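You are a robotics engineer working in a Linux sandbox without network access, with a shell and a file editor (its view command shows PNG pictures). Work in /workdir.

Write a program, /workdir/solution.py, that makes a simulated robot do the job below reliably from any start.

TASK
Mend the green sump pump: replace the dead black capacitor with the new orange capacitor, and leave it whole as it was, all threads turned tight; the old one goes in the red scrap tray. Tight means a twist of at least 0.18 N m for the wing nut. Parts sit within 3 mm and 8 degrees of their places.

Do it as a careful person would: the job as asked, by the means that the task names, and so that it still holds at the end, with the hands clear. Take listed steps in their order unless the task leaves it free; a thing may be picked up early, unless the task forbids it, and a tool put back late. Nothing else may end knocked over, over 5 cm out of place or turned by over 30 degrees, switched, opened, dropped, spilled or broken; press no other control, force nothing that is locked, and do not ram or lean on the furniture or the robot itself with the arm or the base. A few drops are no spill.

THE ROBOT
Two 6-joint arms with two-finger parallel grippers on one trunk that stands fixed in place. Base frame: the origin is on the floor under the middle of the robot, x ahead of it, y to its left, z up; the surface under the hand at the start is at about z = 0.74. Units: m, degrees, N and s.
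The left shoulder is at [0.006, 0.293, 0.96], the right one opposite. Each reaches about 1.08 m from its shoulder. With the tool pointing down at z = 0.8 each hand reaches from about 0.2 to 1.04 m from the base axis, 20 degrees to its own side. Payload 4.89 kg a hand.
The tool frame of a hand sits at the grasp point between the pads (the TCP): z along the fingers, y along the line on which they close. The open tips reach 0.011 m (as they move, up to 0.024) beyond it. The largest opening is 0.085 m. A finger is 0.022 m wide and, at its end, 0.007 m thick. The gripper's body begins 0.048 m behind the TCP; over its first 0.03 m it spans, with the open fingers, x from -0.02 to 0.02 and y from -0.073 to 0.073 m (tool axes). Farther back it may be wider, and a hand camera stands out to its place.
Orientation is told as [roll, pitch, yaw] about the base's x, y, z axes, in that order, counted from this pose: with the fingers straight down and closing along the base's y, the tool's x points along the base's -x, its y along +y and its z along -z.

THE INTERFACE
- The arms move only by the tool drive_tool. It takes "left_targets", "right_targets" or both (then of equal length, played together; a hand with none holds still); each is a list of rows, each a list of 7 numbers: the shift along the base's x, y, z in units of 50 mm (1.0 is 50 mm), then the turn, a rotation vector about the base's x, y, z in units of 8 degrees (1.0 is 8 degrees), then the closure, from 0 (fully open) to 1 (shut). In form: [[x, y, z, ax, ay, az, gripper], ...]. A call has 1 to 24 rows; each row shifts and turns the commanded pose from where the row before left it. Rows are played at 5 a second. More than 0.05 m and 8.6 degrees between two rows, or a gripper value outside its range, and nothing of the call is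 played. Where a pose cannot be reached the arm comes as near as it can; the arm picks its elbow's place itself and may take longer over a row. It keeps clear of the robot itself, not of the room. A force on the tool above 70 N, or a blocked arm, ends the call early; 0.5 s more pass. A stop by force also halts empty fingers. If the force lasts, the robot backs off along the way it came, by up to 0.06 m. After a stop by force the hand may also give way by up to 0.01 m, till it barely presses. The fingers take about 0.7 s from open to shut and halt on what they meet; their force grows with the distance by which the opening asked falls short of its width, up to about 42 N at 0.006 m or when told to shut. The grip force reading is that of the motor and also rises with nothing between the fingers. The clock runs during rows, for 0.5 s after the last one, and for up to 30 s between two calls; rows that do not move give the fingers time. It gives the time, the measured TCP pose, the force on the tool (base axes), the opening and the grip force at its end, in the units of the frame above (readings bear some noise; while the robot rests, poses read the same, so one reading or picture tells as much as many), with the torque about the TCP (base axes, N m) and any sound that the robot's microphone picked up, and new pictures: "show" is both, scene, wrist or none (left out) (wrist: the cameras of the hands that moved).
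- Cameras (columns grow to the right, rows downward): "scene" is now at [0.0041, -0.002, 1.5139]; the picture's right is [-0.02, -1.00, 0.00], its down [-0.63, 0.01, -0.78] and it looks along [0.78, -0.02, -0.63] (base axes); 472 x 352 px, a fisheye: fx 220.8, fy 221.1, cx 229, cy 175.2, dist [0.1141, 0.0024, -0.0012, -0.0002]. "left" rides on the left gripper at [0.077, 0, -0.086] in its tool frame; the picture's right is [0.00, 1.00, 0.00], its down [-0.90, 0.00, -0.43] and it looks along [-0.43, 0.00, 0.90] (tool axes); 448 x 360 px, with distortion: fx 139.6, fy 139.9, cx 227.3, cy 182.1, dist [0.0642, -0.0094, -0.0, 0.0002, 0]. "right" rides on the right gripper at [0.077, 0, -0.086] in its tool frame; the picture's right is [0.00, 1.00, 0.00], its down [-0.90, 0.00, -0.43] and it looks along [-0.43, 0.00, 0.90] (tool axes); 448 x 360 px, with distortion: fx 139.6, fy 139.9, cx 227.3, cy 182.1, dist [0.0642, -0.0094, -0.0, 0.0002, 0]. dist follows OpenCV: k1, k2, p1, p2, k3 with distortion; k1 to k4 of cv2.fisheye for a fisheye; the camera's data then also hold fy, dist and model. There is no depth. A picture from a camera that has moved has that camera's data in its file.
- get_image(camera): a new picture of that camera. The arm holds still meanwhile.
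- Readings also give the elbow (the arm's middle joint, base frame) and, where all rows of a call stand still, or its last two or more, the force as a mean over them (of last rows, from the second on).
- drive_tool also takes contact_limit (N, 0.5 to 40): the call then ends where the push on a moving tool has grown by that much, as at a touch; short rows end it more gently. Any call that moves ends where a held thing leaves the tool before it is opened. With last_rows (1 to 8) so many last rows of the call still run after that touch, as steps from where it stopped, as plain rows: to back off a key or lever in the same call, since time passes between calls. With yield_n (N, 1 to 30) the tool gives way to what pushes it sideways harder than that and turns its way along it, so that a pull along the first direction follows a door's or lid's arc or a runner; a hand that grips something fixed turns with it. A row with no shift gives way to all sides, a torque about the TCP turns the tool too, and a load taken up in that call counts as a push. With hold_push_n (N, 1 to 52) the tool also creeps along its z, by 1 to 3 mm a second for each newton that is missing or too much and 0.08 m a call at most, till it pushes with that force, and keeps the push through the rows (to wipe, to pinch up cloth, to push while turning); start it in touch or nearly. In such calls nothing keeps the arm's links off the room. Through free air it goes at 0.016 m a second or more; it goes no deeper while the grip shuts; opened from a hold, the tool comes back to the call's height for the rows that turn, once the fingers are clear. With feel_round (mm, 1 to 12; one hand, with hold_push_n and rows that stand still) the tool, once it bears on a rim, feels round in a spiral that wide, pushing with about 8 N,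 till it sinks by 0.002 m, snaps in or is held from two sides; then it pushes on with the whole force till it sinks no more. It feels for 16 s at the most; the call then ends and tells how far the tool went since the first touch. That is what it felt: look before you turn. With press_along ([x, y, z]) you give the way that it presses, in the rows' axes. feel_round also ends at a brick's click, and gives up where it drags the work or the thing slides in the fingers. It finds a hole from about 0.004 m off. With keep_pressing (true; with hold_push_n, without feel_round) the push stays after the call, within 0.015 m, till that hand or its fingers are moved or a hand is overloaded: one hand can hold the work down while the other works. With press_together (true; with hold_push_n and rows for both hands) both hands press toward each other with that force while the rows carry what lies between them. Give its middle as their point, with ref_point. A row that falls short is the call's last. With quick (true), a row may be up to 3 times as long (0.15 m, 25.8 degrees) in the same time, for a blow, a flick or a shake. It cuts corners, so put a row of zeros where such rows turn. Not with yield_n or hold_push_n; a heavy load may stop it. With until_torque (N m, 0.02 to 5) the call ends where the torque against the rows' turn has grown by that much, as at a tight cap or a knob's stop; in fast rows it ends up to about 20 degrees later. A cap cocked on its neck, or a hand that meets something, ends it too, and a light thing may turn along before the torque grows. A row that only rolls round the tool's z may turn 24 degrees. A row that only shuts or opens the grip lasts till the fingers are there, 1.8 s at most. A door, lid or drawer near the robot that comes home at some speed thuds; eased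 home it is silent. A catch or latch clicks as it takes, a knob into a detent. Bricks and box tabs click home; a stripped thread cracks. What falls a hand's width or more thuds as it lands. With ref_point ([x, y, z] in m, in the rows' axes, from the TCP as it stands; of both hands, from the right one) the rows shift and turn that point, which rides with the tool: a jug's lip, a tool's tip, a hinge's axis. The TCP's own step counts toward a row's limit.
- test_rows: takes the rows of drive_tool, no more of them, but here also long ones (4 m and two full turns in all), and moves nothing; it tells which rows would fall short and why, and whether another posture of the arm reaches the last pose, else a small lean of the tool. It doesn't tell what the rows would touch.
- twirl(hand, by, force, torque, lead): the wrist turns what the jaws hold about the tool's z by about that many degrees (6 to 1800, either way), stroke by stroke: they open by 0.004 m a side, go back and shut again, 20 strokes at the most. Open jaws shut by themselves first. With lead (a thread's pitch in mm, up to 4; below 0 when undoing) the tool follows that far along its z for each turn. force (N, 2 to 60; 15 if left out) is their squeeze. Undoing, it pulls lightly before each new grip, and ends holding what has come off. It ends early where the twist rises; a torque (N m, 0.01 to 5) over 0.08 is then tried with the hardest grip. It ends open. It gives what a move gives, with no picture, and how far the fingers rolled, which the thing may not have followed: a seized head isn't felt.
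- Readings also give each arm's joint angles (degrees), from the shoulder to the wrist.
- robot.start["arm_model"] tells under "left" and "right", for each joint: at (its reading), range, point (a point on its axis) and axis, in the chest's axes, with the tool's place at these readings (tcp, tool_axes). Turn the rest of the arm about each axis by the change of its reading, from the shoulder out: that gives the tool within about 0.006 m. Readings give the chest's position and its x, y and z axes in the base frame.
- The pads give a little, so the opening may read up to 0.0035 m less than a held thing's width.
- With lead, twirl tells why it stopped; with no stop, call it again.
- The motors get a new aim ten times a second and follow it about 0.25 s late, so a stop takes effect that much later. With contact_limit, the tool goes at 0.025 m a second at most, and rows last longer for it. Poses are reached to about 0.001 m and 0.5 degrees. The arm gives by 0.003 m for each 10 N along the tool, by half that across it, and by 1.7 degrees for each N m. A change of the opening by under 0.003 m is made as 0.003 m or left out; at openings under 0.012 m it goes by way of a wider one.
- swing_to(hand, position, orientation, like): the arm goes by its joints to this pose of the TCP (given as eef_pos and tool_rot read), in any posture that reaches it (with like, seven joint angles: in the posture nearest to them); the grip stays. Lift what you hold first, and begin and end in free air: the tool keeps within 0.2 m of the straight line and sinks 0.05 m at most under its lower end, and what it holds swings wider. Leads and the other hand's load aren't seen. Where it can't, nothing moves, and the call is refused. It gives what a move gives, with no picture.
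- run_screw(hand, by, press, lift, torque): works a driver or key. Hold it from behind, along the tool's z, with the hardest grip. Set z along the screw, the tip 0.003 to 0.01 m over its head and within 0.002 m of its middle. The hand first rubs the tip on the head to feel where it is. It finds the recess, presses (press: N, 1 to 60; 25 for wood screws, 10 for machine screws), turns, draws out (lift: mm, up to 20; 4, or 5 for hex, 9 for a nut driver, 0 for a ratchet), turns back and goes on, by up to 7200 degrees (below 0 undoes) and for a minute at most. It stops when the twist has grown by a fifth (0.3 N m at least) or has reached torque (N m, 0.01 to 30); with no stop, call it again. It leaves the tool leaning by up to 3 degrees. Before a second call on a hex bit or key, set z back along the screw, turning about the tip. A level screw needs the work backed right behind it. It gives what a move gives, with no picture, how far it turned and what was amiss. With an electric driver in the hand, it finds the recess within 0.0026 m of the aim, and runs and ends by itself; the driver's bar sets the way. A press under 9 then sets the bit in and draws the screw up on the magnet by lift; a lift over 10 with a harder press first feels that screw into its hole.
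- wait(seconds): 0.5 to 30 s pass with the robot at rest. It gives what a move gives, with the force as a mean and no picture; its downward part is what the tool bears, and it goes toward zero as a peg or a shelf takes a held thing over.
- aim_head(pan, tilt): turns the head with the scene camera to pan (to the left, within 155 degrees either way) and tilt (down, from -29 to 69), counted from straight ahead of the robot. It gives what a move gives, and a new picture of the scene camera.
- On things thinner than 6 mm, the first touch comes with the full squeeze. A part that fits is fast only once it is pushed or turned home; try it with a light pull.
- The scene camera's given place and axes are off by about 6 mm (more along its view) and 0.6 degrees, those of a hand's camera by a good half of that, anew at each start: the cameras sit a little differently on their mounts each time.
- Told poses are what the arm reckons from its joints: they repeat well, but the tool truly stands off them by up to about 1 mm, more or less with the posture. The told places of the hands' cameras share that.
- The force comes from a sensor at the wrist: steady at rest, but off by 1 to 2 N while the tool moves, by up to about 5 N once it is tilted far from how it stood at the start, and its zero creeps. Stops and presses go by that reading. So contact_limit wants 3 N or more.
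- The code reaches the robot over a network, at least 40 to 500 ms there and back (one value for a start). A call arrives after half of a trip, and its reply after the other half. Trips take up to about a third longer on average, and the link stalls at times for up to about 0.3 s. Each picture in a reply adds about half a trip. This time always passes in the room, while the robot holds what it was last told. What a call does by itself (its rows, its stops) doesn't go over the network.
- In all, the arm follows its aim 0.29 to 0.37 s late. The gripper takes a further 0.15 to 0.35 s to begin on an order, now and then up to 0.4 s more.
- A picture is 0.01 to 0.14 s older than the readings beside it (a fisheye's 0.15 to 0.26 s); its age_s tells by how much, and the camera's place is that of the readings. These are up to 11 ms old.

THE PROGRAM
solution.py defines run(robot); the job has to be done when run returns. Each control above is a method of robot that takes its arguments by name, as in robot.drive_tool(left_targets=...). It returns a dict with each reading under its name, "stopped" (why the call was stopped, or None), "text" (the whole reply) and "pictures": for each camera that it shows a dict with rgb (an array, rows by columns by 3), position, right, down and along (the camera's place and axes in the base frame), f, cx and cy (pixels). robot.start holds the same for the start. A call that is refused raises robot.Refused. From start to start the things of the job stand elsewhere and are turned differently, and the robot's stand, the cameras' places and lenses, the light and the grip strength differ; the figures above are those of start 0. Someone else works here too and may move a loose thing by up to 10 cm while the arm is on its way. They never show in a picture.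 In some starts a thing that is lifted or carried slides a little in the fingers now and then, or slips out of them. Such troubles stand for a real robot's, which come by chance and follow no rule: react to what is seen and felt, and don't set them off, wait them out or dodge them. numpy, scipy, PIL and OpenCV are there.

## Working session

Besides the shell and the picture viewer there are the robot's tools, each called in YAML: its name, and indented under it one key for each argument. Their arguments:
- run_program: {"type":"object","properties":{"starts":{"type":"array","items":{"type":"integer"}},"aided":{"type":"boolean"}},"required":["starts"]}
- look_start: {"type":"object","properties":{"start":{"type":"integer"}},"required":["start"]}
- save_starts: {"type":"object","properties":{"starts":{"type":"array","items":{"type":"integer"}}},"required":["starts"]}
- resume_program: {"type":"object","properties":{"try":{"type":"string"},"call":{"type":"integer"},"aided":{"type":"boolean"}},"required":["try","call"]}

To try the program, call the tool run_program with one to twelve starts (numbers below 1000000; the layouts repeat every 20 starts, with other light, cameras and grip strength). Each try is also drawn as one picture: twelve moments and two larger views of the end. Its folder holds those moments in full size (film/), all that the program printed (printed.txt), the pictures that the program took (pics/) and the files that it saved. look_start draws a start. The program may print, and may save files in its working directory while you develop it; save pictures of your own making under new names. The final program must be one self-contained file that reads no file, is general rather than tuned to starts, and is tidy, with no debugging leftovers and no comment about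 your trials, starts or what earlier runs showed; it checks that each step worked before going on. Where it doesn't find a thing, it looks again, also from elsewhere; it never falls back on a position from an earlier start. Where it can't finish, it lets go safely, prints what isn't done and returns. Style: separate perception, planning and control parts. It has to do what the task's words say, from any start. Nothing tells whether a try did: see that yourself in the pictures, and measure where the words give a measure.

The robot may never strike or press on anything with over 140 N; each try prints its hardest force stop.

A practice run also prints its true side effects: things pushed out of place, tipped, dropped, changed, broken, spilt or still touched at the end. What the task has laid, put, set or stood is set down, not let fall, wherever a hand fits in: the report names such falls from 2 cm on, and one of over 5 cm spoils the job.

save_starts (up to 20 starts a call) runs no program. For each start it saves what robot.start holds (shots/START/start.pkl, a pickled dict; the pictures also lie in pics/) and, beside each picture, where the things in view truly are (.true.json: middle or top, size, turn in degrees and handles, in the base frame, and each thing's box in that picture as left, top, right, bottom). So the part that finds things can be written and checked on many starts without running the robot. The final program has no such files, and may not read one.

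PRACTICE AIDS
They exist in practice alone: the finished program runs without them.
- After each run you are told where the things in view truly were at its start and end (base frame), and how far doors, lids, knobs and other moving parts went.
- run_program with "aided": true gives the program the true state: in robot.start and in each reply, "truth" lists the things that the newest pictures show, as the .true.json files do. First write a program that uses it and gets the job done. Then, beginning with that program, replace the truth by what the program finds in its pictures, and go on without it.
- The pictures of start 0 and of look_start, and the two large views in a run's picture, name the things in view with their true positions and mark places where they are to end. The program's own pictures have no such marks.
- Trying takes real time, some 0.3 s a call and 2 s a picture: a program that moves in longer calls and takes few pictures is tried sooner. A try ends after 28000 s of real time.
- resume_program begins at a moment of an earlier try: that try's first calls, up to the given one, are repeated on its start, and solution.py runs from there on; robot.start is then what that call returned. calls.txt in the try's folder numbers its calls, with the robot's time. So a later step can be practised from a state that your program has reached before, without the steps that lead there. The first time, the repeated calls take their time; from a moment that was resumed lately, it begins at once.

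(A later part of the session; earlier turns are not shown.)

```bash
cd /workdir; cat src/c_planning.py src/d_arm.py
```

```text
# ======================================================================================
# Planning
# ======================================================================================

STEEP = 25.0              # lean from which a hand counts as steep
ALL_PITCHES = (0, 10, -10, 20, -20, 28, -30, 35, -40, -50, -58)     # the camera is low at those above 0


@dataclass(frozen=True)
class Grasp:
    """How a hand stands at a part: its roll, and its tilt about the line on which the jaws close."""
    side: str
    yaw: float
    pitch: float = 0.0
    tight: bool = False       # for a corner: the jaws open less, and the hand may brush past things

    @property
    def lean(self):
        return self.pitch * unit(self.yaw)[:2]

    @property
    def axes(self):
        return tool_axes(self.yaw, self.lean)

    @property
    def corner(self):
        """How much lower than its middle the corner of a fingertip is."""
        return 0.011 * abs(unit(self.pitch)[1])

    def tcp(self, width, foot, tips):
        """TCP that brings the fingertips so high over foot, when the jaws are so wide."""
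        bite = 0.003
        return foot + UP * (tips + bite) - self.axes[:, 2] * (fingertip_reach(width) - bite)

    def snug(self, part):
        """Tells whether the pads meet the part where they should; if not, they catch it as it comes."""
        return not part.period or abs(wrap(self.yaw - part.yaw, 180)) < 1 or part.fitted

    def opening(self, part):
        if self.snug(part) and not self.tight:
            return part.kind.opening
        return np.ptp(part.corners @ self.axes[:, 1]) + (0.010 if self.tight else 0.020)

    def spans(self, part):
        """Tells whether the jaws open wide enough. Their tips sink as they shut, and must not land on a flat part."""
        opening = self.opening(part)
        sinking = fingertip_reach(0.0) - fingertip_reach(opening)
        return opening <= FULL_OPENING and sinking < part.top - part.base[2] + 0.001

    def on(self, part):
        """TCP at which the jaws are shut on the part. Leaning fingers take a low part with their lower corners."""
        kind, spot, tips = part.kind, part.pos, part.kind.tips
        if part.tilt:
            lying = LYING[kind][part.tilt]
            spot = at_height(part.point(lying.along) if self.snug(part) else part.middle, part.base[2])
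            tips = lying.tips
        rise = max(0.0, min(tips, 0.0012) + self.corner - tips)
        ahead = rise * np.sign(self.pitch) * unit(self.yaw)
        return self.tcp(kind.width if self.snug(part) else 0.015, spot + ahead, tips + rise)

    def atop(self, part):
        """TCP at which the shut fingers rest on the part."""
        return self.tcp(0.0, at_height(part.middle, part.corners[:, 2].max()), self.corner)

    def over(self, part):
        """TCP from which the hand looks at the part."""
        tcp = self.tcp(part.kind.width, at_height(part.middle, part.top), 0.02 + self.corner)
        return within_reach(self.side, tcp, self.axes)


@dataclass(frozen=True)
class Route:
    """The grasps with which a part is taken up and put at its goal."""
    take: Grasp
    put: Grasp
    goal: np.ndarray
    cost: float


def upright(lean):
    """The lean with which a hand travels and rolls: none instead of a steep one."""
    return np.asarray(lean, float) * (np.linalg.norm(lean) < STEEP)


def up_to(pitch):
    return np.arange(-pitch, pitch + 0.1, 1.5)


def first(options):
    return next(filter(None, options), None)


def heading(side, tcp):
    """Tool yaw at which the wrist's last joint stands in the middle of its range."""
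    offset = tcp[:2] - ARM_AXIS[side]
    aside = np.degrees(np.arcsin(min(1.0, WRIST_ASIDE / np.linalg.norm(offset))))
    return bearing(offset) + (aside if side == 'left' else -aside)


def arm_joints(side, tcp, axes):
    """The shoulder, the forearm's end, and the wrist's two joints after that."""
    wrist = tcp - WRIST * axes[:, 2]
    plane = heading(side, wrist)
    outward, upward = axes[:, 2] @ unit(plane), axes[2, 2]
    knuckle = wrist + 0.1 * (upward * unit(plane) - outward * UP) / np.hypot(outward, upward)
    end = knuckle + WRIST_ASIDE * unit(plane + (90 if side == 'left' else -90))
    return at_height(ARM_AXIS[side], SHOULDER), end, knuckle, wrist


def spare_reach(side, tcp, axes):
    """How much farther the arm could stretch at this pose."""
    shoulder, end, _, _ = arm_joints(side, tcp, axes)
    return np.sqrt(max((UPPER_ARM + FOREARM) ** 2 - (end[2] - SHOULDER) ** 2, 0.0)) - flat_distance(end, shoulder)


def within_reach(side, tcp, axes):
    """The point, drawn toward the arm as far as it has to be."""
    offset = np.append(tcp[:2] - ARM_AXIS[side], 0.0)
    return tcp - offset / np.linalg.norm(offset) * max(0.0, 0.006 - spare_reach(side, tcp, axes))


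def column(side, tcp, axes, top):
    """Points on the way from tcp up to the height top, as straight as the arm reaches. A steep hand backs out."""
    heights = np.linspace(tcp[2], top, int(np.ceil(max(top - tcp[2], 0.0) / 0.04)) + 1)
    foot = tcp - 0.07 * axes[:, 2] * (-axes[2, 2] < unit(STEEP)[0])
    return [tcp] + [within_reach(side, at_height(foot, z), axes) for z in heights[1:]]


def hand_spheres(opening):
    """Spheres (x, y, z, radius in the tool's frame) that enclose fingers, body and camera."""
    y = opening / 2
    fingers = [(x, y + 0.004, z, 0.006) for x in (-0.006, 0.006) for z in (0.018, 0.009, 0.0)]
    links = [(0, y + 0.007, -0.012, 0.012), (0, y + 0.014, -0.030, 0.017), (0, 0.028 + y / 2, -0.052, 0.022),
             (0, 0.048, -0.075, 0.022), *((-0.040, 0.005, z, 0.017) for z in (-0.098, -0.120, -0.142))]
    body = [(0, 0, -0.075, 0.028), (0, 0, -0.105, 0.039), (0, 0, -0.140, 0.040), (0, 0, -0.180, 0.043),
            (0.076, 0, -0.104, 0.028), (0.065, 0, -0.130, 0.030)]
    return np.array([(x, side * y, z, r) for x, y, z, r in fingers + links for side in (1, -1)] + body, float)


def arm_spheres(side, tcp, axes):
    """Spheres (x, y, z, radius) that enclose the wrist and the forearm."""
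    shoulder, end, knuckle, wrist = arm_joints(side, tcp, axes)
    span = np.linalg.norm(shoulder - end)
    bend = np.degrees(np.arccos(np.clip((FOREARM ** 2 + span ** 2 - UPPER_ARM ** 2) / (2 * FOREARM * span), -1, 1)))
    slope = bend + np.degrees(np.arcsin((SHOULDER - end[2]) / span))
    elbow = end + FOREARM * attitude(bearing(shoulder - end), -slope)[:, 0]
    middles = np.vstack([np.linspace(wrist, knuckle, 3), np.linspace(knuckle, end, 3), np.linspace(end, elbow, 7)])
    return np.column_stack([middles, np.full(len(middles), 0.058)])


def pillars(part):
    """A part as upright cylinders (offset from its base, radius, height)."""
    kind, along = part.kind, unit(part.yaw)
    if kind is COVER:
        ears = [(part.axes @ ear, 0.012, ear[2]) for ear in EARS]
        return [(0.0, 0.056, LID), *ears, *((x * along, 0.012, kind.height) for x in (-0.022, 0.0, 0.022))]
    if kind is BAR:
        return [(x * along, 0.010, kind.height) for x in np.linspace(-0.032, 0.032, 6)]
    spread = max(kind.height / 2 - 0.013, 0.0) if part.tilt % 180 else 0.0
    return [(x * along, kind.radius + 0.002, part.top - part.base[2]) for x in {-spread, spread}]


def nearest_side(*places):
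    """The arm that has less far to go to the farthest of these places."""
    return min(ARM_AXIS, key=lambda side: max(flat_distance(place, ARM_AXIS[side]) for place in places))


def clear_of_other_arm(side, spots):
    return np.linalg.norm(spots[..., :2] - REST['left' if side == 'right' else 'right'][:2], axis=-1) > 0.30


class Bench:
    """What stands on the table, as upright cylinders (x, y, radius, top, bottom), and ways among them."""

    def __init__(self, centre, parts, tray):
        self.centre, self.yaw = centre, 0.0
        self.parts, self.tray = parts, tray
        self.views = []
        self.barred = []          # (side, place of the wrist) that an arm has failed to reach

    def on_pump(self, x, y, z):
        return self.centre + about_z(self.yaw) @ np.array([x, y, z])

    def stud(self, index, z):
        return self.centre + STUD_CIRCLE * unit(self.yaw + 120 * index) + UP * z

    def in_tray(self, point):
        tray = self.tray
        return tray.pos is not None and bool(np.all(np.abs(about_z(-tray.yaw) @ (point - tray.pos))[:2] < TRAY_HALF))

    def floor(self, point):
        return at_height(point, TABLE + (TRAY_FLOOR if self.in_tray(point) else 0.0))

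    def landings(self, part):
        """Where a part may have come to lie: on the table, the cover or the open pump, as (middle, radius)."""
        cover = next(other for other in self.parts if other.kind is COVER)
        places = [(self.centre + (*WORK_AREA.mean(axis=0), 0.0), 0.55)]
        if part.kind in (NUT, BAR, CAP):
            places.append((cover.pos + UP * LID, 0.08))
        if part.kind is not TRAY and not cover.fitted:
            places.append((self.centre + UP * (DECK + 0.02), 0.08))
        return places

    def admits(self, view, seen, part):
        """Tells whether a sighting can be of this part: it is in the work area, and not of some other thing."""
        others = [other for other in self.parts if other is not part and other.pos is not None]
        if seen.aloft:
            return all(flat_distance(seen.middle, other.middle) > 0.02 for other in others if other.kind is part.kind)
        things = [self.centre + ring(0.058, 0.0, DECK)]
        if part.kind not in (COVER, TRAY):
            things += [other.corners for other in others]
        offset = (seen.middle - self.centre)[:2]
        return bool(np.all((offset > WORK_AREA[0]) & (offset < WORK_AREA[1]))) and not any(
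            view.hides(points, seen.base) for points in things)

    def cylinders(self, skip):
        """The pump with its pipe, cord, posts and studs, the next job's things, the parts and the tray's rim."""
        rows = [(*self.on_pump(x, y, 0)[:2], radius, TABLE + top, TABLE) for x, y, radius, top in (
            (0.0, 0.0, 0.062, 0.06), (0.0, 0.0, 0.056, DECK), (0.045, -0.080, 0.024, 0.10), (0.040, 0.066, 0.020, DECK),
            (0.0, 0.033, 0.004, 0.187), (0.0, -0.033, 0.004, 0.187), (0.0, WORK_AREA[1, 1] + 0.27, 0.25, 0.14))]
        for index in range(3):
            x, y, deck = self.stud(index, DECK)
            rows += [(x, y, 0.012, deck, deck - 0.03), (x, y, 0.004, deck + 0.06, deck)]
        for part in self.parts:
            if part is not skip and part.pos is not None:
                floor = part.base[2]
                rows += [(*(part.base + aside)[:2], radius, floor + top, floor) for aside, radius, top in pillars(part)]
        tray = self.tray
        if tray.pos is not None:
            rim = [(x, y) for x, y in product(np.linspace(-1, 1, 17), repeat=2) if max(abs(x), abs(y)) == 1]
            rim = tray.pos[:2] + (np.array(rim) * TRAY_HALF) @ about_z(tray.yaw)[:2, :2].T
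            rows += [(x, y, 0.004, TABLE + TRAY.height, TABLE) for x, y in rim] + [(*tray.pos[:2], 0.06, 0.0, 0.0)]
        return np.array(rows)

    @staticmethod
    def clearance(side, tcp, axes, opening, cylinders):
        """Least gap between the hand and the cylinders, or between the arm and these, the table or itself."""
        hand, arm = hand_spheres(opening), arm_spheres(side, tcp, axes)
        shoulder, end, _, _ = arm_joints(side, tcp, axes)
        spheres = np.vstack([np.column_stack([tcp + hand[:, :3] @ axes.T, hand[:, 3]]), arm])
        aside = np.linalg.norm(spheres[:, None, :2] - cylinders[:, :2], axis=2) - cylinders[:, 2]
        above = np.maximum(spheres[:, 2:3] - cylinders[:, 3], cylinders[:, 4] - spheres[:, 2:3])
        gaps = np.hypot(np.maximum(aside, 0), np.maximum(above, 0)) + np.minimum(np.maximum(aside, above), 0)
        return float(min((gaps - spheres[:, 3:]).min(), (arm[:, 2] - arm[:, 3]).min() - TABLE,
                         np.linalg.norm(end - shoulder) - FOLDED))

    def cruise_height(self, start, goal, hang, skip):
        """TCP height at which the hand, and a load that hangs so far below it, clears the way."""
        cylinders = self.cylinders(skip)
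        way = np.linspace(start[:2], goal[:2], 30)
        aside = np.linalg.norm(way[:, None] - cylinders[:, :2], axis=2).min(axis=0) - cylinders[:, 2]
        top = cylinders[aside < 0.11, 3].max(initial=TABLE + 0.02)
        return max(top + 0.015 + hang, min(start[2], goal[2]))

    def cramped(self, side, points, axes, opening, skip):
        """Tells whether the hand passes close by something at one of these points."""
        cylinders = self.cylinders(skip)
        return any(self.clearance(side, point, axes, opening, cylinders) < 0.012 for point in points)

    def room_to_roll(self, part, grasp, start, end):
        """Tells whether the hand can roll from start to end over the part. The leaflet stands behind the pump."""
        if part.fitted:
            return True
        tcp, cylinders = grasp.over(part), self.cylinders(part)
        return (part.aloft or part.pos[0] < self.centre[0] + 0.03) and all(
            self.clearance(grasp.side, tcp, tool_axes(yaw, grasp.lean), part.kind.opening, cylinders) > 0.008
            for yaw in np.linspace(start, end, 13))

    def rate(self, grasp, part, tcp, floor, opening):
        """Cost of this grasp at this TCP, over a floor of this height or else in the pump. None if it can't be done."""
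        axes = grasp.axes
        wrist = tcp - WRIST * axes[:, 2]
        if abs(wrap(grasp.yaw - heading(grasp.side, wrist))) > ROLL_RANGE - 12:
            return None
        if spare_reach(grasp.side, tcp + UP * (0.05 if floor else part.kind.draw), axes) < 0.008:
            return None
        if not floor:
            return abs(grasp.pitch)
        barred = any(side == grasp.side and flat_distance(wrist, place) < 0.04 for side, place in self.barred)
        if barred or wrist[0] > self.centre[0] + WORK_AREA[1, 0] + 0.04:
            return None
        cylinders = self.cylinders(part)
        cylinders = cylinders[cylinders[:, 3] > floor + (0.012 if floor > TABLE + 0.03 else 0.0)]
        room = 1.0
        shutting = [(tcp, opening - by) for by in (0.0, 0.01, 0.02)]
        descent = [(point, opening) for point in column(grasp.side, tcp + UP * 0.04, axes, TABLE + 0.27)]
        for point, width in shutting + descent:
            room = min(room, self.clearance(grasp.side, point, axes, width, cylinders))
            if room < (-0.005 if grasp.tight else 0.003):
                return None
        camera_away = 3 * (1 - unit(grasp.yaw)[0]) if tcp[0] > self.centre[0] - 0.05 else 0.0
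        return abs(grasp.pitch) + camera_away + 1000 * max(0.0, 0.025 - room)

    def yaws(self, part, in_pump):
        """Tool yaws at which the jaws fit the part, in the pump or as it is on the table."""
        if part.kind is NUT and in_pump:
            return [bearing(part.home - self.centre) + turn + flip for turn in (0, -20, 20) for flip in (0, 180)]
        if in_pump:
            return [self.yaw + 90, self.yaw - 90]
< truncated lines 300-306 >
...p.spans(part)]
        return [(cost + 30 * (not grasp.snug(part)), grasp) for cost, grasp in costs if cost is not None]

    def best_route(self, part, takes, puts, goal, tips, facings=(0.0,), margin=180.0):
        """Cheapest route from one of the rated grasps takes to one of the grasps puts; None if there is none.

        The part has to end within margin of one of the yaws facings.
        """
        routes = []
        floor = None if goal is part.home else goal[2]
        for put in puts if takes else ():
            tcp = put.tcp(part.kind.width, goal, max(tips, put.corner))
            put_cost = self.rate(put, part, tcp, floor, part.kind.opening)
            for take_cost, take in takes if put_cost is not None else ():
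                turn = wrap(put.yaw - take.yaw)
                if any(abs(wrap(part.yaw + turn - yaw)) <= margin for yaw in facings):
                    cost = take_cost + put_cost + abs(turn) / 200 + abs(wrap(take.yaw)) / 2000
                    routes.append(Route(take, put, goal, cost))
        return min(routes, key=lambda route: route.cost, default=None)

    def plan_transfer(self, side, part, goal, pitches, snug=True, tight=False):
        """Route on which the part keeps its tilt, with the hand as upright as can be."""
        best, facing = None, ()
        take_yaws = self.yaws(part, part.fitted) if snug else part.yaw + np.arange(0.0, 360.0, 15.0)
        put_yaws = self.yaws(part, True) if goal is part.home else take_yaws[0] + np.arange(0.0, 360.0, 15.0)
        if part.kind is COVER and goal is part.home:
            facing = [self.yaw + 90], 90.0
        elif part.tilt and part.kind is not OLD and snug:
            facing = self.righting_yaws(side, part, goal), 8.0
        for pitch in sorted(pitches, key=abs):
            if best and best.cost <= 2 * abs(pitch):
                break
            takes = self.rated(part, [Grasp(side, yaw, pitch, tight) for yaw in take_yaws])
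            puts = [Grasp(side, yaw, pitch) for yaw in put_yaws]
            route = self.best_route(part, takes, puts, goal, 0.0 if part.tilt else part.kind.tips, *facing)
            if route and (best is None or route.cost < best.cost):
                best = route
        return best

    def righting_yaws(self, side, part, goal):
        """Yaws at which a part that has tipped over is best laid at goal, for this arm to right it."""
        kind, costs = part.kind, {}
        for yaw in part.yaw + np.arange(0.0, 360.0, 15.0):
            grasp = Grasp(side, yaw + 180, LYING[kind][part.tilt].pitches[0])
            cost = self.rate(grasp, part, grasp.tcp(kind.width, goal, grasp.corner), goal[2], kind.opening)
            if cost is not None:
                costs[yaw] = cost
        return [yaw for yaw, cost in costs.items() if cost < min(costs.values()) + 10]

    def plan_righting(self, side, part, goal):
        """Route on which a part that has tipped over is turned toward upright."""
        lying = LYING[part.kind][part.tilt] if part.tilt else None
        if not lying or not lying.pitches or part.aloft:
            return None
        yaws = [part.yaw + 180] if part.tilt % 180 else self.yaws(part, False)
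        takes = self.rated(part, [Grasp(side, yaw, lying.pitches[0]) for yaw in yaws])
        turns = [sign * turn for turn in (90, 70, 110, 50, 130) for sign in (1, -1)]
        puts = [Grasp(side, heading(side, goal) + turn, lying.pitches[1]) for turn in turns]
        return self.best_route(part, takes, puts, goal, 0.0)

    def plan_parking(self, part, sides, next_side):
        """Route by which one of these arms brings the part to where the next one can take it.

        Best is a route that rights it. For a part in a tight corner, any grip with a leaning hand will do.
        """
        options = [(side, place) for side in sides for place in self.parking_places(part, {side, next_side})]
        route = (first(self.plan_righting(side, part, place) for side, place in options)
                 or first(self.plan_transfer(side, part, place, up_to(12 if part.fitted else 24))
                          for side, place in options))
        if route or part.fitted:
            return route
        return first(self.plan_transfer(side, part, place, ALL_PITCHES, part.kind in (CAP, COVER), tight)
                     for tight in (False, True) for side, place in options)

    def plan_dragging(self, part, sides):
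        """Grasp with which shut fingers, pressed on a part, draw it out of a corner, and the shift; or None."""
        cylinders = self.cylinders(part)

        def room(shift):
            return min(np.min(np.linalg.norm((part.base + aside + shift)[:2] - cylinders[:, :2], axis=1)
                              - cylinders[:, 2]) - radius for aside, radius, _ in pillars(part))

        def cost(grasp, shift):
            way = np.linspace(grasp.atop(part), grasp.atop(part) + shift, 3)
            costs = [self.rate(grasp, part, tcp, part.base[2], 0.0) for tcp in way]
            return np.inf if None in costs else sum(costs) - 2.5 * abs(grasp.pitch)

        shifts = [length * unit(angle) for length in (0.07, 0.12) for angle in range(0, 360, 15)]
        shifts = [shift for shift in shifts
                  if min(room(shift * share) for share in np.linspace(0.1, 1.0, 10)) > min(room(0.0), 0.0) - 0.002]
        grasps = [Grasp(*stance, tight=True) for stance in product(sides, range(0, 360, 30), ALL_PITCHES)]
        for shift in sorted(shifts, key=lambda shift: 0.1 * shift[0] - min(room(shift), 0.05))[:8]:
            grasp = min(grasps, key=lambda grasp: cost(grasp, shift))
            if cost(grasp, shift) < np.inf:
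                return grasp, shift
        return None

    def plan_set_down(self, part, grasp, places):
        """Route to the first of these places that a part which is held with this grasp can be brought to."""
        puts = [Grasp(grasp.side, grasp.yaw + turn, grasp.pitch) for turn in np.arange(0.0, 360.0, 15.0)]
        tips = 0.0 if part.tilt else part.kind.tips
        return first(self.best_route(part, [(0.0, grasp)], puts, place, tips) for place in places)

    def pump_grasp(self, side, part):
        """The most upright grasp with which the hand reaches a part in the pump."""
        yaws = sorted(self.yaws(part, True), key=lambda yaw: abs(wrap(yaw - heading(side, part.home))))
        for pitch, yaw in product(np.arange(0.0, 18.1, 1.5), yaws):
            grasp = Grasp(side, yaw, pitch)
            if self.rate(grasp, part, grasp.tcp(part.kind.width, part.home, part.kind.tips), None, 0.0) is not None:
                return grasp
        raise Failure(f'the {part.kind.name} is out of reach')

    def parking_places(self, part, sides):
        """Bare spots between the robot and the pump that the hands named reach, the best first."""
        grid = np.mgrid[-0.30:0.031:0.01, -0.30:0.301:0.01].reshape(2, -1).T
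        spots = self.centre[:2] + grid
        usable = spots[:, 0] > 0.30
        for side in sides:
            usable &= np.abs(np.linalg.norm(spots - ARM_AXIS[side], axis=1) - 0.59) < 0.23
            usable &= clear_of_other_arm(side, spots)
        crowding = np.zeros(len(spots))
        for x, y, radius, top, _ in self.cylinders(part):
            gap = np.hypot(spots[:, 0] - x, spots[:, 1] - y) - radius
            wanted = max(0.125 if top > TABLE + 0.10 else 0.06, part.kind.radius + 0.035)
            usable &= gap > part.kind.radius + 0.015
            crowding = np.maximum(crowding, wanted - gap)
        footprint = np.vstack([ring(radius, TABLE) for radius in np.linspace(0.0, part.kind.radius + 0.04, 4)])
        spots, grid, crowding = spots[usable], grid[usable], crowding[usable]
        points = np.pad(spots, ((0, 0), (0, 1)))[:, None] + footprint
        strange = 1 - np.any([view.shows('wood', points) for view in self.views], axis=0).mean(axis=1)
        own_side = np.mean([ARM_AXIS[side] for side in sides], axis=0)
        cost = np.linalg.norm(grid, axis=1) + 0.3 * np.linalg.norm(spots - own_side, axis=1)
        places = []
        for spot in spots[np.argsort(cost + 20 * crowding + 2 * np.maximum(strange - 0.05, 0.0))]:
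            if len(places) < 5 and all(flat_distance(spot, place) > 0.06 for place in places):
                places.append(at_height(spot, TABLE))
        return places

    def lookouts(self, side, near):
        """Poses (TCP, yaw) high over the bench from which to search it, beginning over near."""
        offsets = ((0.02, 0.0), (-0.10, -0.19), (-0.10, 0.19), (0.08, 0.20), (0.08, -0.20), (-0.22, 0.0))
        spots = [near[:2] + (0.0, y) for y in (0.05, -0.05)] + [self.centre[:2] + offset for offset in offsets]
        spots = [within_reach(side, at_height(spot, TABLE + 0.31), tool_axes(0.0)) for spot in spots]
        return [(spot, yaw) for yaw in (0.0, 150.0) for spot in spots if clear_of_other_arm(side, spot)]


# ======================================================================================
# Control: one arm
# ======================================================================================

class Arm:
    """Queues rows for one arm, plays them, and keeps track of the pose that was commanded."""

    def __init__(self, robot, side):
        self.robot, self.side = robot, side
        self.reply = robot.start
        self.rows = []
        self.opening = FULL_OPENING
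        self.camera_shifts = []
        self._adopt_readings()

    def reading(self, name):
        return np.asarray(self.reply[f'{self.side}_{name}'], float)

    @property
    def pos(self):
        return self.reading('eef_pos')

    @property
    def axes(self):
        return Rotation.from_euler('xyz', self.reading('tool_rot'), degrees=True).as_matrix() @ tool_axes(0.0)

    @property
    def width(self):
        return float(self.reading('width'))

    @property
    def force(self):
        return self.reading('ft_force')

    @property
    def twist(self):
        """Torque with which a held thing resists being turned clockwise."""
        return float(-self.reading('torque') @ self.axes[:, 2])

    @property
    def camera_shift(self):
        """How far the hand's camera has been found to sit off its told place, in the tool's frame."""
        return np.median(self.camera_shifts, axis=0) if self.camera_shifts else np.zeros(3)

    def holds(self, kind, snug):
        if kind.squeeze:
            return self.width < kind.width + 0.004 and self.reading('finger_force') > 0.6
        return abs(self.width - kind.width) < 0.004 if snug else self.width > 0.003

    def heard(self, sound):
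        return any('heard' in line and sound in line for line in self.reply['text'].splitlines())

    def _measured_attitude(self):
        axes = self.axes
        level = axes[:2, 2]
        lean = level / max(np.linalg.norm(level), 1e-9) * np.degrees(np.arccos(min(1.0, -axes[2, 2])))
        yaw = bearing((tool_axes(0.0, lean) @ tool_axes(0.0)).T @ -axes[:, 0])
        joint = self.reading('joint angles')[-1]
        rough = heading(self.side, self.pos - WRIST * axes[:, 2]) + (joint if self.side == 'left' else -joint)
        return rough + wrap(yaw - rough), lean

    def _adopt_readings(self):
        self.aim = self.pos
        self.yaw, self.lean = self._measured_attitude()

    def _follow_readings(self):
        """Lets the commanded pose differ from the measured one by no more than the arm's play."""
        yaw, lean = self._measured_attitude()
        self.aim = self.pos + np.clip(self.aim - self.pos, -0.0005, 0.0005)
        self.yaw = yaw + np.clip(self.yaw - yaw, -0.4, 0.4)
        self.lean = lean + np.clip(self.lean - lean, -0.2, 0.2)

    def _row(self, shift, turn):
        closure = min(1.0, max(0.0, 1 - self.opening / FULL_OPENING))
        self.rows.append([float(value) for value in (*(shift / 0.05), *(turn / 8), closure)])

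    def pause(self, rows=1):
        for _ in range(rows):
            self._row(np.zeros(3), np.zeros(3))
        return self

    def jaws(self, opening):
        opening = min(opening, FULL_OPENING)
        if opening != self.opening:
            self.opening = opening
            self.pause()
        return self

    def to(self, pos=None, step=0.04, yaw=None, lean=None):
        """Queues a straight move."""
        pos = self.aim if pos is None else np.asarray(pos, float)
        yaw = self.yaw if yaw is None else yaw
        lean = self.lean if lean is None else np.asarray(lean, float)
        turn = abs(yaw - self.yaw) + np.linalg.norm(lean - self.lean)
        count = int(np.ceil(max(np.linalg.norm(pos - self.aim) / step, turn / 8, 1e-6)))
        before = tool_axes(self.yaw, self.lean)
        for share in np.arange(1, count + 1) / count:
            after = tool_axes(self.yaw + (yaw - self.yaw) * share, self.lean + (lean - self.lean) * share)
            self._row((pos - self.aim) / count, Rotation.from_matrix(after @ before.T).as_rotvec(degrees=True))
            before = after
        self.aim, self.yaw, self.lean = pos, yaw, lean
        return self

    def roll(self, yaw, step=23.5):
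        """Queues a turn about the tool's own axis."""
        count = int(np.ceil(abs(yaw - self.yaw) / step))
        for _ in range(count):
            self._row(np.zeros(3), -tool_axes(0.0, self.lean)[:, 2] * (yaw - self.yaw) / count)
        self.yaw = yaw
        return self

    def play(self, loaded=False, **options):
        """Plays what is queued. Tells what ended it early: 'touch', 'twist', 'empty', 'force' or None."""
        rows, self.rows = self.rows, []
        for first in range(0, len(rows), 24):
            self.reply = self.robot.drive_tool(**{f'{self.side}_targets': rows[first:first + 24]}, **options)
            reason = self.reply['stopped']
            if reason:
                self._adopt_readings()
                for words, name in (('as was asked', 'touch'), ('torque grew', 'twist'), ('left the tool', 'empty')):
                    if words in reason:
                        return name
                return 'force'
        if not loaded:
            self._follow_readings()
        return None

    def legal_yaw(self, yaw, tcp, lean=(0.0, 0.0)):
        """The same yaw, counted within the wrist's range at this place."""
        middle = heading(self.side, tcp - WRIST * tool_axes(0.0, lean)[:, 2])
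        return middle + float(np.clip(wrap(yaw - middle), -ROLL_RANGE, ROLL_RANGE))

    def view(self):
        return View(self.robot.get_image(camera=self.side)['pictures'][self.side], self.axes @ self.camera_shift)

    def look(self):
        """A view from the hand, in which its own fingers are left out."""
        view, tip = self.view(), fingertip_reach(self.width)
        finger = np.vstack([block((-0.011, 0.011), (0.0, y), [z]) for y, z in ((0.008, tip), (0.012, tip - 0.04))])
        for side in (1, -1):
            view = view.without(self.pos + ((finger + (0.0, self.width / 2, 0.0)) * (1, side, 1)) @ self.axes.T)
        return view
```

```bash
cd /workdir; sed -n 1,340p src/e_job.py
```

```text
# ======================================================================================
# Control: the steps of the job
# ======================================================================================

ATTEMPTS = 7              # at one step
FORK_GAP = 0.008          # jaws this far apart drive the wings and leave the nut free to climb
FORK_TIPS = 0.0135
FORK_SLACK = 12.0
FORK_OPEN = 0.040
NUDGES = [(0.0, 0.0)] + [tuple(radius * unit(angle)[:2]) for radius, angles in
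                         ((0.0009, (0, 180, 90, 270)), (0.0013, (45, 225, 135, 315)), (0.0021, range(0, 360, 45)))
                         for angle in angles]


@dataclass
class Load:
    """A part in the fingers: the grasp that took it, and its foot and axes in the tool's frame."""
    part: Part
    grasp: Grasp
    snug: bool
    offset: np.ndarray
    axes: np.ndarray


class Job:
    def __init__(self, robot):
        self.robot = robot
        self.arms = {side: Arm(robot, side) for side in ARM_AXIS}
        self.bench = self.main = self.load = None
        self.arm = self.arms['left']
        self.nuts = [Part(NUT, fitted=True) for _ in range(3)]
        self.cover, self.bar, self.cap, self.old = (Part(kind, fitted=True) for kind in (COVER, BAR, CAP, OLD))
        self.new, self.tray = Part(NEW), Part(TRAY)
        self.parts = [*self.nuts, self.cover, self.bar, self.cap, self.old, self.new]
        self.misses = []

    def steps(self):
        """The job in the order of the pump's leaflet, as (name, method, part)."""
        nuts, lids = list(enumerate(self.nuts, 1)), (self.cover, self.bar, self.cap)
        return [('find the pump, the new capacitor and the tray', self.survey, None),
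                *((f'take off wing nut {number}', self.remove, nut) for number, nut in nuts),
                *((f'take off the {part.kind.name}', self.remove, part) for part in lids),
                ('put the dead capacitor in the tray', self.scrap, self.old),
                *((f'fit the {part.kind.name}', self.refit, part) for part in (self.new, *reversed(lids))),
                *((f'fit and tighten wing nut {number}', self.refit, nut) for number, nut in nuts),
                ('check that the dead capacitor is in the tray', self.check_tray, self.old)]

    # ---------------------------------------------------------------- moving about

    def use(self, side):
        """Goes on with that arm, once the other one is out of its way."""
        if side != self.arm.side:
            self.rest()
            self.arm = self.arms[side]
        return self.arm

    def rest(self):
        self.travel(REST[self.arm.side], 0.0)

    def travel(self, tcp, yaw, lean=(0.0, 0.0), opening=None):
        """Moves to a pose by way of a height that clears everything between."""
        arm, load, side = self.arm, self.load, self.arm.side
        hang, skip = (max(0.03, np.linalg.norm(load.offset)), load.part) if load else (0.03, None)
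        step, roll_step = (0.03, 14.0) if load else (0.045, 23.5)
        yaw, axes = arm.legal_yaw(yaw, tcp, lean), tool_axes(yaw, lean)
        top = self.bench.cruise_height(arm.aim, tcp, hang, skip) if self.bench else tcp[2]
        for point in column(side, arm.aim, arm.axes, top)[1:]:
            arm.to(point, step)
        descent = column(side, tcp, axes, top)[::-1]
        leans = upright(arm.lean), upright(lean)
        ends = [within_reach(side, point, tool_axes(0.0, tilt)) for point, tilt in zip((arm.aim, descent[0]), leans)]
        middles = [heading(side, end - WRIST * tool_axes(0.0, tilt)[:, 2]) for end, tilt in zip(ends, leans)]
        if np.any(leans[0] != arm.lean):
            arm.to(ends[0], step, lean=leans[0])
        arm.roll(float(np.clip(yaw, max(middles) - ROLL_RANGE, min(middles) + ROLL_RANGE)), roll_step)
        if opening is not None:
            arm.jaws(opening)
        arm.pause().to(ends[1], step, lean=leans[1]).roll(yaw, roll_step).to(descent[0], step, lean=lean)
        options = {}
        if self.bench and self.bench.cramped(side, descent[1:], axes, max(arm.opening, arm.width), skip):
            self.expect_free(arm.pause().play())
            options = {'contact_limit': 8.0}
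        for point in descent[1:]:
            arm.to(point, step)
        self.expect_free(arm.pause().play(**options))
        if np.linalg.norm(arm.pos - tcp) > 0.002:
            self.expect_free(arm.to(tcp, 0.02, yaw, lean).pause().play(contact_limit=8.0))
            if np.linalg.norm(arm.pos - tcp) > 0.004:
                if self.bench:
                    self.bench.barred.append((side, tcp - WRIST * axes[:, 2]))
                raise Mishap('the arm fell short of its goal')

    def hover(self, tcp, yaw, opening=None):
        """Brings the upright hand as near to this point as the arm reaches."""
        self.travel(within_reach(self.arm.side, tcp, tool_axes(0.0)), yaw, opening=opening)

    def rise(self, height):
        arm = self.arm
        self.expect_free(arm.to(within_reach(arm.side, arm.aim + UP * height, arm.axes), 0.012).pause().play())

    def holding(self):
        return self.load is not None and self.arm.holds(self.load.part.kind, self.load.snug)

    def expect_free(self, stop):
        if self.load and (stop == 'empty' or not self.holding()):
            raise Mishap(f'the {self.load.part.kind.name} left the fingers')
        if stop and stop != 'empty':
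            raise Mishap('the hand met something on its way')

    def lower(self, tcp, limit, beyond=0.0, careful=()):
        """Goes down to tcp, and so far beyond it, slowly at the heights careful. Tells whether it touched."""
        arm = self.arm
        bottom = tcp[2] - beyond
        arm.to(at_height(tcp, arm.aim[2]))
        while arm.aim[2] > bottom + 1e-6:
            near = any(-0.004 < arm.aim[2] - tcp[2] - height < 0.008 for height in careful)
            arm.to(at_height(tcp, max(bottom, arm.aim[2] - (0.0012 if near else 0.004))))
        stop = arm.pause().play(contact_limit=limit)
        self.expect_free(None if stop == 'touch' else stop)
        return stop == 'touch'

    # ---------------------------------------------------------------- looking

    def survey(self, _):
        """Finds the pump and measures its wing nuts, then finds the new capacitor and the tray."""
        for side in ARM_AXIS:
            self.use(side)
        self.rest()
        views = self.find_closed_pump()
        bench = self.bench
        self.main = nearest_side(*(nut.home for nut in self.nuts))
        self.use(self.main)
        for nut in self.nuts:
            looks = self.look_closely(nut, bench.pump_grasp(self.main, nut))
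            self.measure(nut, looks)
            views += [view for view, _ in looks]
        studs = [nut.pos for nut in self.nuts]
        self.place_pump(*stud_circle(studs))
        for nut, stud in zip(self.nuts, studs):
            if flat_distance(nut.home, stud) > 0.004:
                raise Mishap('the pump did not stay where it was measured')
            nut.pos, nut.home = stud, at_height(stud, TABLE + NUT.seat)
        bench.views = views
        for part in (self.new, self.tray):
            _, best, _ = best_pair([seen for view in views for seen in self.spot(view, part, *bench.landings(part)[0])])
            if best:
                part.adopt(best)
            else:
                self.search(part, bench.centre)

    def find_closed_pump(self):
        """Looks for the pump with the head, and then from above. Gives the views that were taken."""
        views = []
        for pan, tilt in ((0, 48), (30, 48), (-30, 48), (0, 30), (0, 65)):
            views.append(View(self.robot.aim_head(pan=pan, tilt=tilt)['pictures']['scene']))
            rough = find_pump(views[-1])
            if rough is None:
                continue
            self.bench = Bench(rough, self.parts, self.tray)
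            arm = self.use(nearest_side(rough + (STUD_CIRCLE, 0.0, 0.0)))
            for aside, yaw in ((0.0, 0.0), (0.05, 40.0), (-0.05, -40.0)):
                self.hover(rough + (0.0, aside, 0.31), yaw, FULL_OPENING)
                views.append(arm.look())
                pose = pump_pose(views[-1], rough)
                if pose:
                    self.place_pump(*pose)
                    return views
            self.rest()
        raise Failure('the pump was not found')

    def place_pump(self, centre, yaw):
        bench = self.bench
        bench.centre, bench.yaw = centre, yaw
        for part in self.parts:
            foot = bench.stud(self.nuts.index(part), 0.0) if part.kind is NUT else centre
            part.home = foot + UP * part.kind.seat
            if part.fitted and part.kind is NUT:
                part.pos = at_height(part.home, TABLE + NUT_TIGHT + PITCH * min(part.turns, STUD_TURNS))
            elif part.fitted:
                part.pos, part.yaw = part.home, yaw + 90

    def spot(self, view, part, near, radius):
        """Sightings of the part about near. Those count for less that are where it was sought in vain."""
        if part.kind is CAP:
            view = view.without(self.tray.corners)
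        found = [seen for seen in sightings(view, part, near, radius)
                 if part.fitted or self.bench.admits(view, seen, part)]
        for seen, (missed, place) in product(found, self.misses):
            if missed is part and np.linalg.norm(seen.middle - place) < 0.025:
                seen.agreement -= 0.15
        return found

    def sight(self, part, near, radius):
        """Takes a picture, and the part's pose from it. Tells whether it shows the part about near."""
        seen = first(self.spot(self.arm.look(), part, near, radius))
        if seen:
            part.adopt(seen)
        return seen is not None

    def look_closely(self, part, grasp):
        """Views of a part from just above it, with the tool's axes: from two sides where there is room."""
        arm = self.arm
        stance = grasp if upright(grasp.lean).any() else Grasp(grasp.side, grasp.yaw)
        end = arm.legal_yaw(stance.yaw, stance.over(part), stance.lean)
        start = arm.legal_yaw(end + 180, stance.over(part), stance.lean)
        if not self.bench.room_to_roll(part, stance, start, end):
            self.travel(grasp.over(part), grasp.yaw, grasp.lean, grasp.opening(part))
            return [(arm.look(), arm.axes)]
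        self.travel(stance.over(part), start, stance.lean, part.kind.opening)
        one = (arm.look(), arm.axes)
        self.expect_free(arm.roll(end).pause(2).play())
        return [one, (arm.look(), arm.axes)]

    def measure(self, part, looks):
        """Takes a part's pose from close views; with two, the camera's offset cancels.

        Tells whether the part lies about as it was thought to.
        """
        arm, before = self.arm, replace(part)
        near, radius = (part.base, 0.02) if part.aloft else (self.bench.floor(part.middle), 0.15)
        as_lying = part.kind is OLD and not part.aloft
        found = [[seen for seen in self.spot(view, part, near, radius) if seen.tilt or not as_lying]
                 for view, _ in looks]
        if not any(found):
            raise Mishap(f'the {part.kind.name} is not where it was')
        best = max((seen[0] for seen in found if seen), key=lambda seen: seen.agreement)
        _, *pair = best_pair([seen for seen in chain(*found) if flat_distance(seen.middle, best.middle) < 0.025])
        if pair[0]:
            axes = [looks[seen in found[1]][1] for seen in pair]
            best, offset = merged(pair[0], axes[0], pair[1], axes[1])
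            height_known = part.fitted or not (part.aloft or best.tilt)
            if height_known and np.linalg.norm(arm.camera_shift - offset) < 0.009:
                arm.camera_shifts.append(arm.camera_shift - offset)
        part.adopt(best)
        turned = abs(wrap(part.yaw - before.yaw, 180)) if part.period else 0.0
        return flat_distance(part.middle, before.middle) < 0.015 and part.tilt == before.tilt and turned < 25

    def search(self, part, near):
        """Looks the bench over from above, beginning at near, till two pictures agree on the part."""
        seen = []
        for number, (tcp, yaw) in enumerate(self.bench.lookouts(self.arm.side, near)):
            self.travel(tcp, yaw, opening=None if self.load else FULL_OPENING)
            view = self.arm.look()
            for landing in self.bench.landings(part):
                seen += self.spot(view, part, *landing)
            merit, best, other = best_pair(seen)
            if merit > max(0.95 - 0.045 * number, 0.6):
                found = triangulated(best, other) if best.aloft else best
                if not found.aloft or self.bench.admits(view, found, part):
                    return part.adopt(found)
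                seen.remove(best)
        raise Failure(f'the {part.kind.name} was not found')

    def load_sag(self):
        arm, load = self.arm, self.load
        return sag(arm.view(), load.part.kind, arm.pos + arm.axes @ load.offset, arm.axes @ load.axes, -UP)

    # ---------------------------------------------------------------- handling parts

    def grip(self, part, grasp):
        """Lowers the open jaws around a part and shuts them on it. On the pump, they feel for what it lies on."""
        arm, kind, tcp, opening = self.arm, part.kind, grasp.on(part), grasp.opening(part)
        yaw = arm.legal_yaw(grasp.yaw, tcp, grasp.lean)
        if abs(yaw - arm.yaw) > 20 or np.linalg.norm(grasp.lean - arm.lean) > 10 or flat_distance(tcp, arm.pos) > 0.03:
            self.travel(grasp.over(part), yaw, grasp.lean, opening)
        self.expect_free(arm.jaws(opening).to(at_height(tcp, arm.aim[2]), yaw=yaw, lean=grasp.lean).play())
        unsure = 0.008 if part.aloft and not part.fitted else 0.0
        if self.lower(tcp, 5.0, beyond=unsure):
            if arm.pos[2] > tcp[2] + unsure - 0.001:
                raise Mishap(f'the fingers met something above the {kind.name}')
            arm.to(arm.aim + UP * (fingertip_reach(kind.width) - fingertip_reach(opening) + 0.002))
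        snug = grasp.snug(part) and not unsure
        arm.jaws(kind.squeeze).pause(2).play(loaded=True)
        if kind is BAR and snug and abs(arm.width - BAR.height) < 0.002:
            arm.jaws(0.02).to(arm.aim + UP * 0.009).to(arm.aim + arm.axes[:, 1] * 0.016, 0.004).play(contact_limit=8.0)
            raise Mishap('the clamp bar stood on its edge, and was tipped over')
        if not arm.holds(kind, snug):
            raise Mishap(f'the fingers did not close on the {kind.name}')
        held = replace(part, yaw=grasp.yaw + 180 * round(wrap(part.yaw - grasp.yaw) / 180) if snug else part.yaw)
        offset = arm.axes.T @ (held.middle - arm.pos) * (1, 0, 1) - grasp.axes.T @ (held.middle - held.pos)
        self.load = Load(part, grasp, snug, offset, grasp.axes.T @ held.axes)

    def lift(self):
        """Draws the held part straight up, clear of where it sat."""
        arm, part = self.arm, self.load.part
        start = arm.aim
        arm.to(start + UP * min(0.012, part.kind.entry + 0.006), 0.003)
        arm.to(start + UP * (part.kind.draw if part.aloft else 0.03), 0.012)
        stop = arm.play() if self.load.snug else arm.play(contact_limit=12.0)
        part.fitted = False
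        if stop == 'touch':
            self.load = None
            raise Mishap(f'the {part.kind.name} is caught on something')
        self.expect_free(stop)

    def take(self, part, plan):
        """Measures a part and grips it, on the route that plan() gives. Gives that route, or None."""
        route = plan()
        for _ in range(3):
            if route is None or part.fitted:
                break
            self.use(route.take.side)
            settled = self.measure(part, self.look_closely(part, route.take))
            route = plan()
            if settled and route and route.take.side == self.arm.side:
                break
        if route:
            self.use(route.take.side)
            self.grip(part, route.take)
        return route

    def carry(self, route, height):
        """Brings the held part that high over its goal. Gives the TCP at which it would rest there."""
        load, grasp = self.load, route.put
        kind, axes = load.part.kind, grasp.axes @ load.axes
        foot = route.goal + UP * foot_height(kind, axes) - at_height(axes[:, 2], 0.0) * kind.height / 2
        tcp = foot - grasp.axes @ load.offset
        self.travel(tcp + UP * height, grasp.yaw, grasp.lean)
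        return tcp

    def release(self):
        """Opens the jaws and draws them up off the part."""
        arm, load, self.load = self.arm, self.load, None
        kind = load.part.kind
        arm.jaws(max(kind.opening, arm.width + 0.015)).pause().play()
        self.rise(kind.height - kind.tips + 0.02)

    def set_down(self, route):
        """Sets the held part down at the route's goal, and looks how it has come to rest."""
        part = self.load.part
        if route is None:
            raise Failure(f'no place was found for the {part.kind.name}')
        tcp = self.carry(route, 0.03)
        if not self.lower(tcp, 6.0 if part.kind is COVER else 3.5, beyond=0.02, careful=[0.0]):
            raise Mishap(f'the {part.kind.name} found nothing to stand on')
        part.adopt(Pose(part.kind, route.goal, bearing(self.arm.axes @ self.load.axes[:, 1]) - 90))
        self.release()
        if abs(route.put.pitch) > STEEP:
            self.hover(route.goal + UP * 0.11, route.put.yaw)
        if not self.sight(part, route.goal, 0.06):
```

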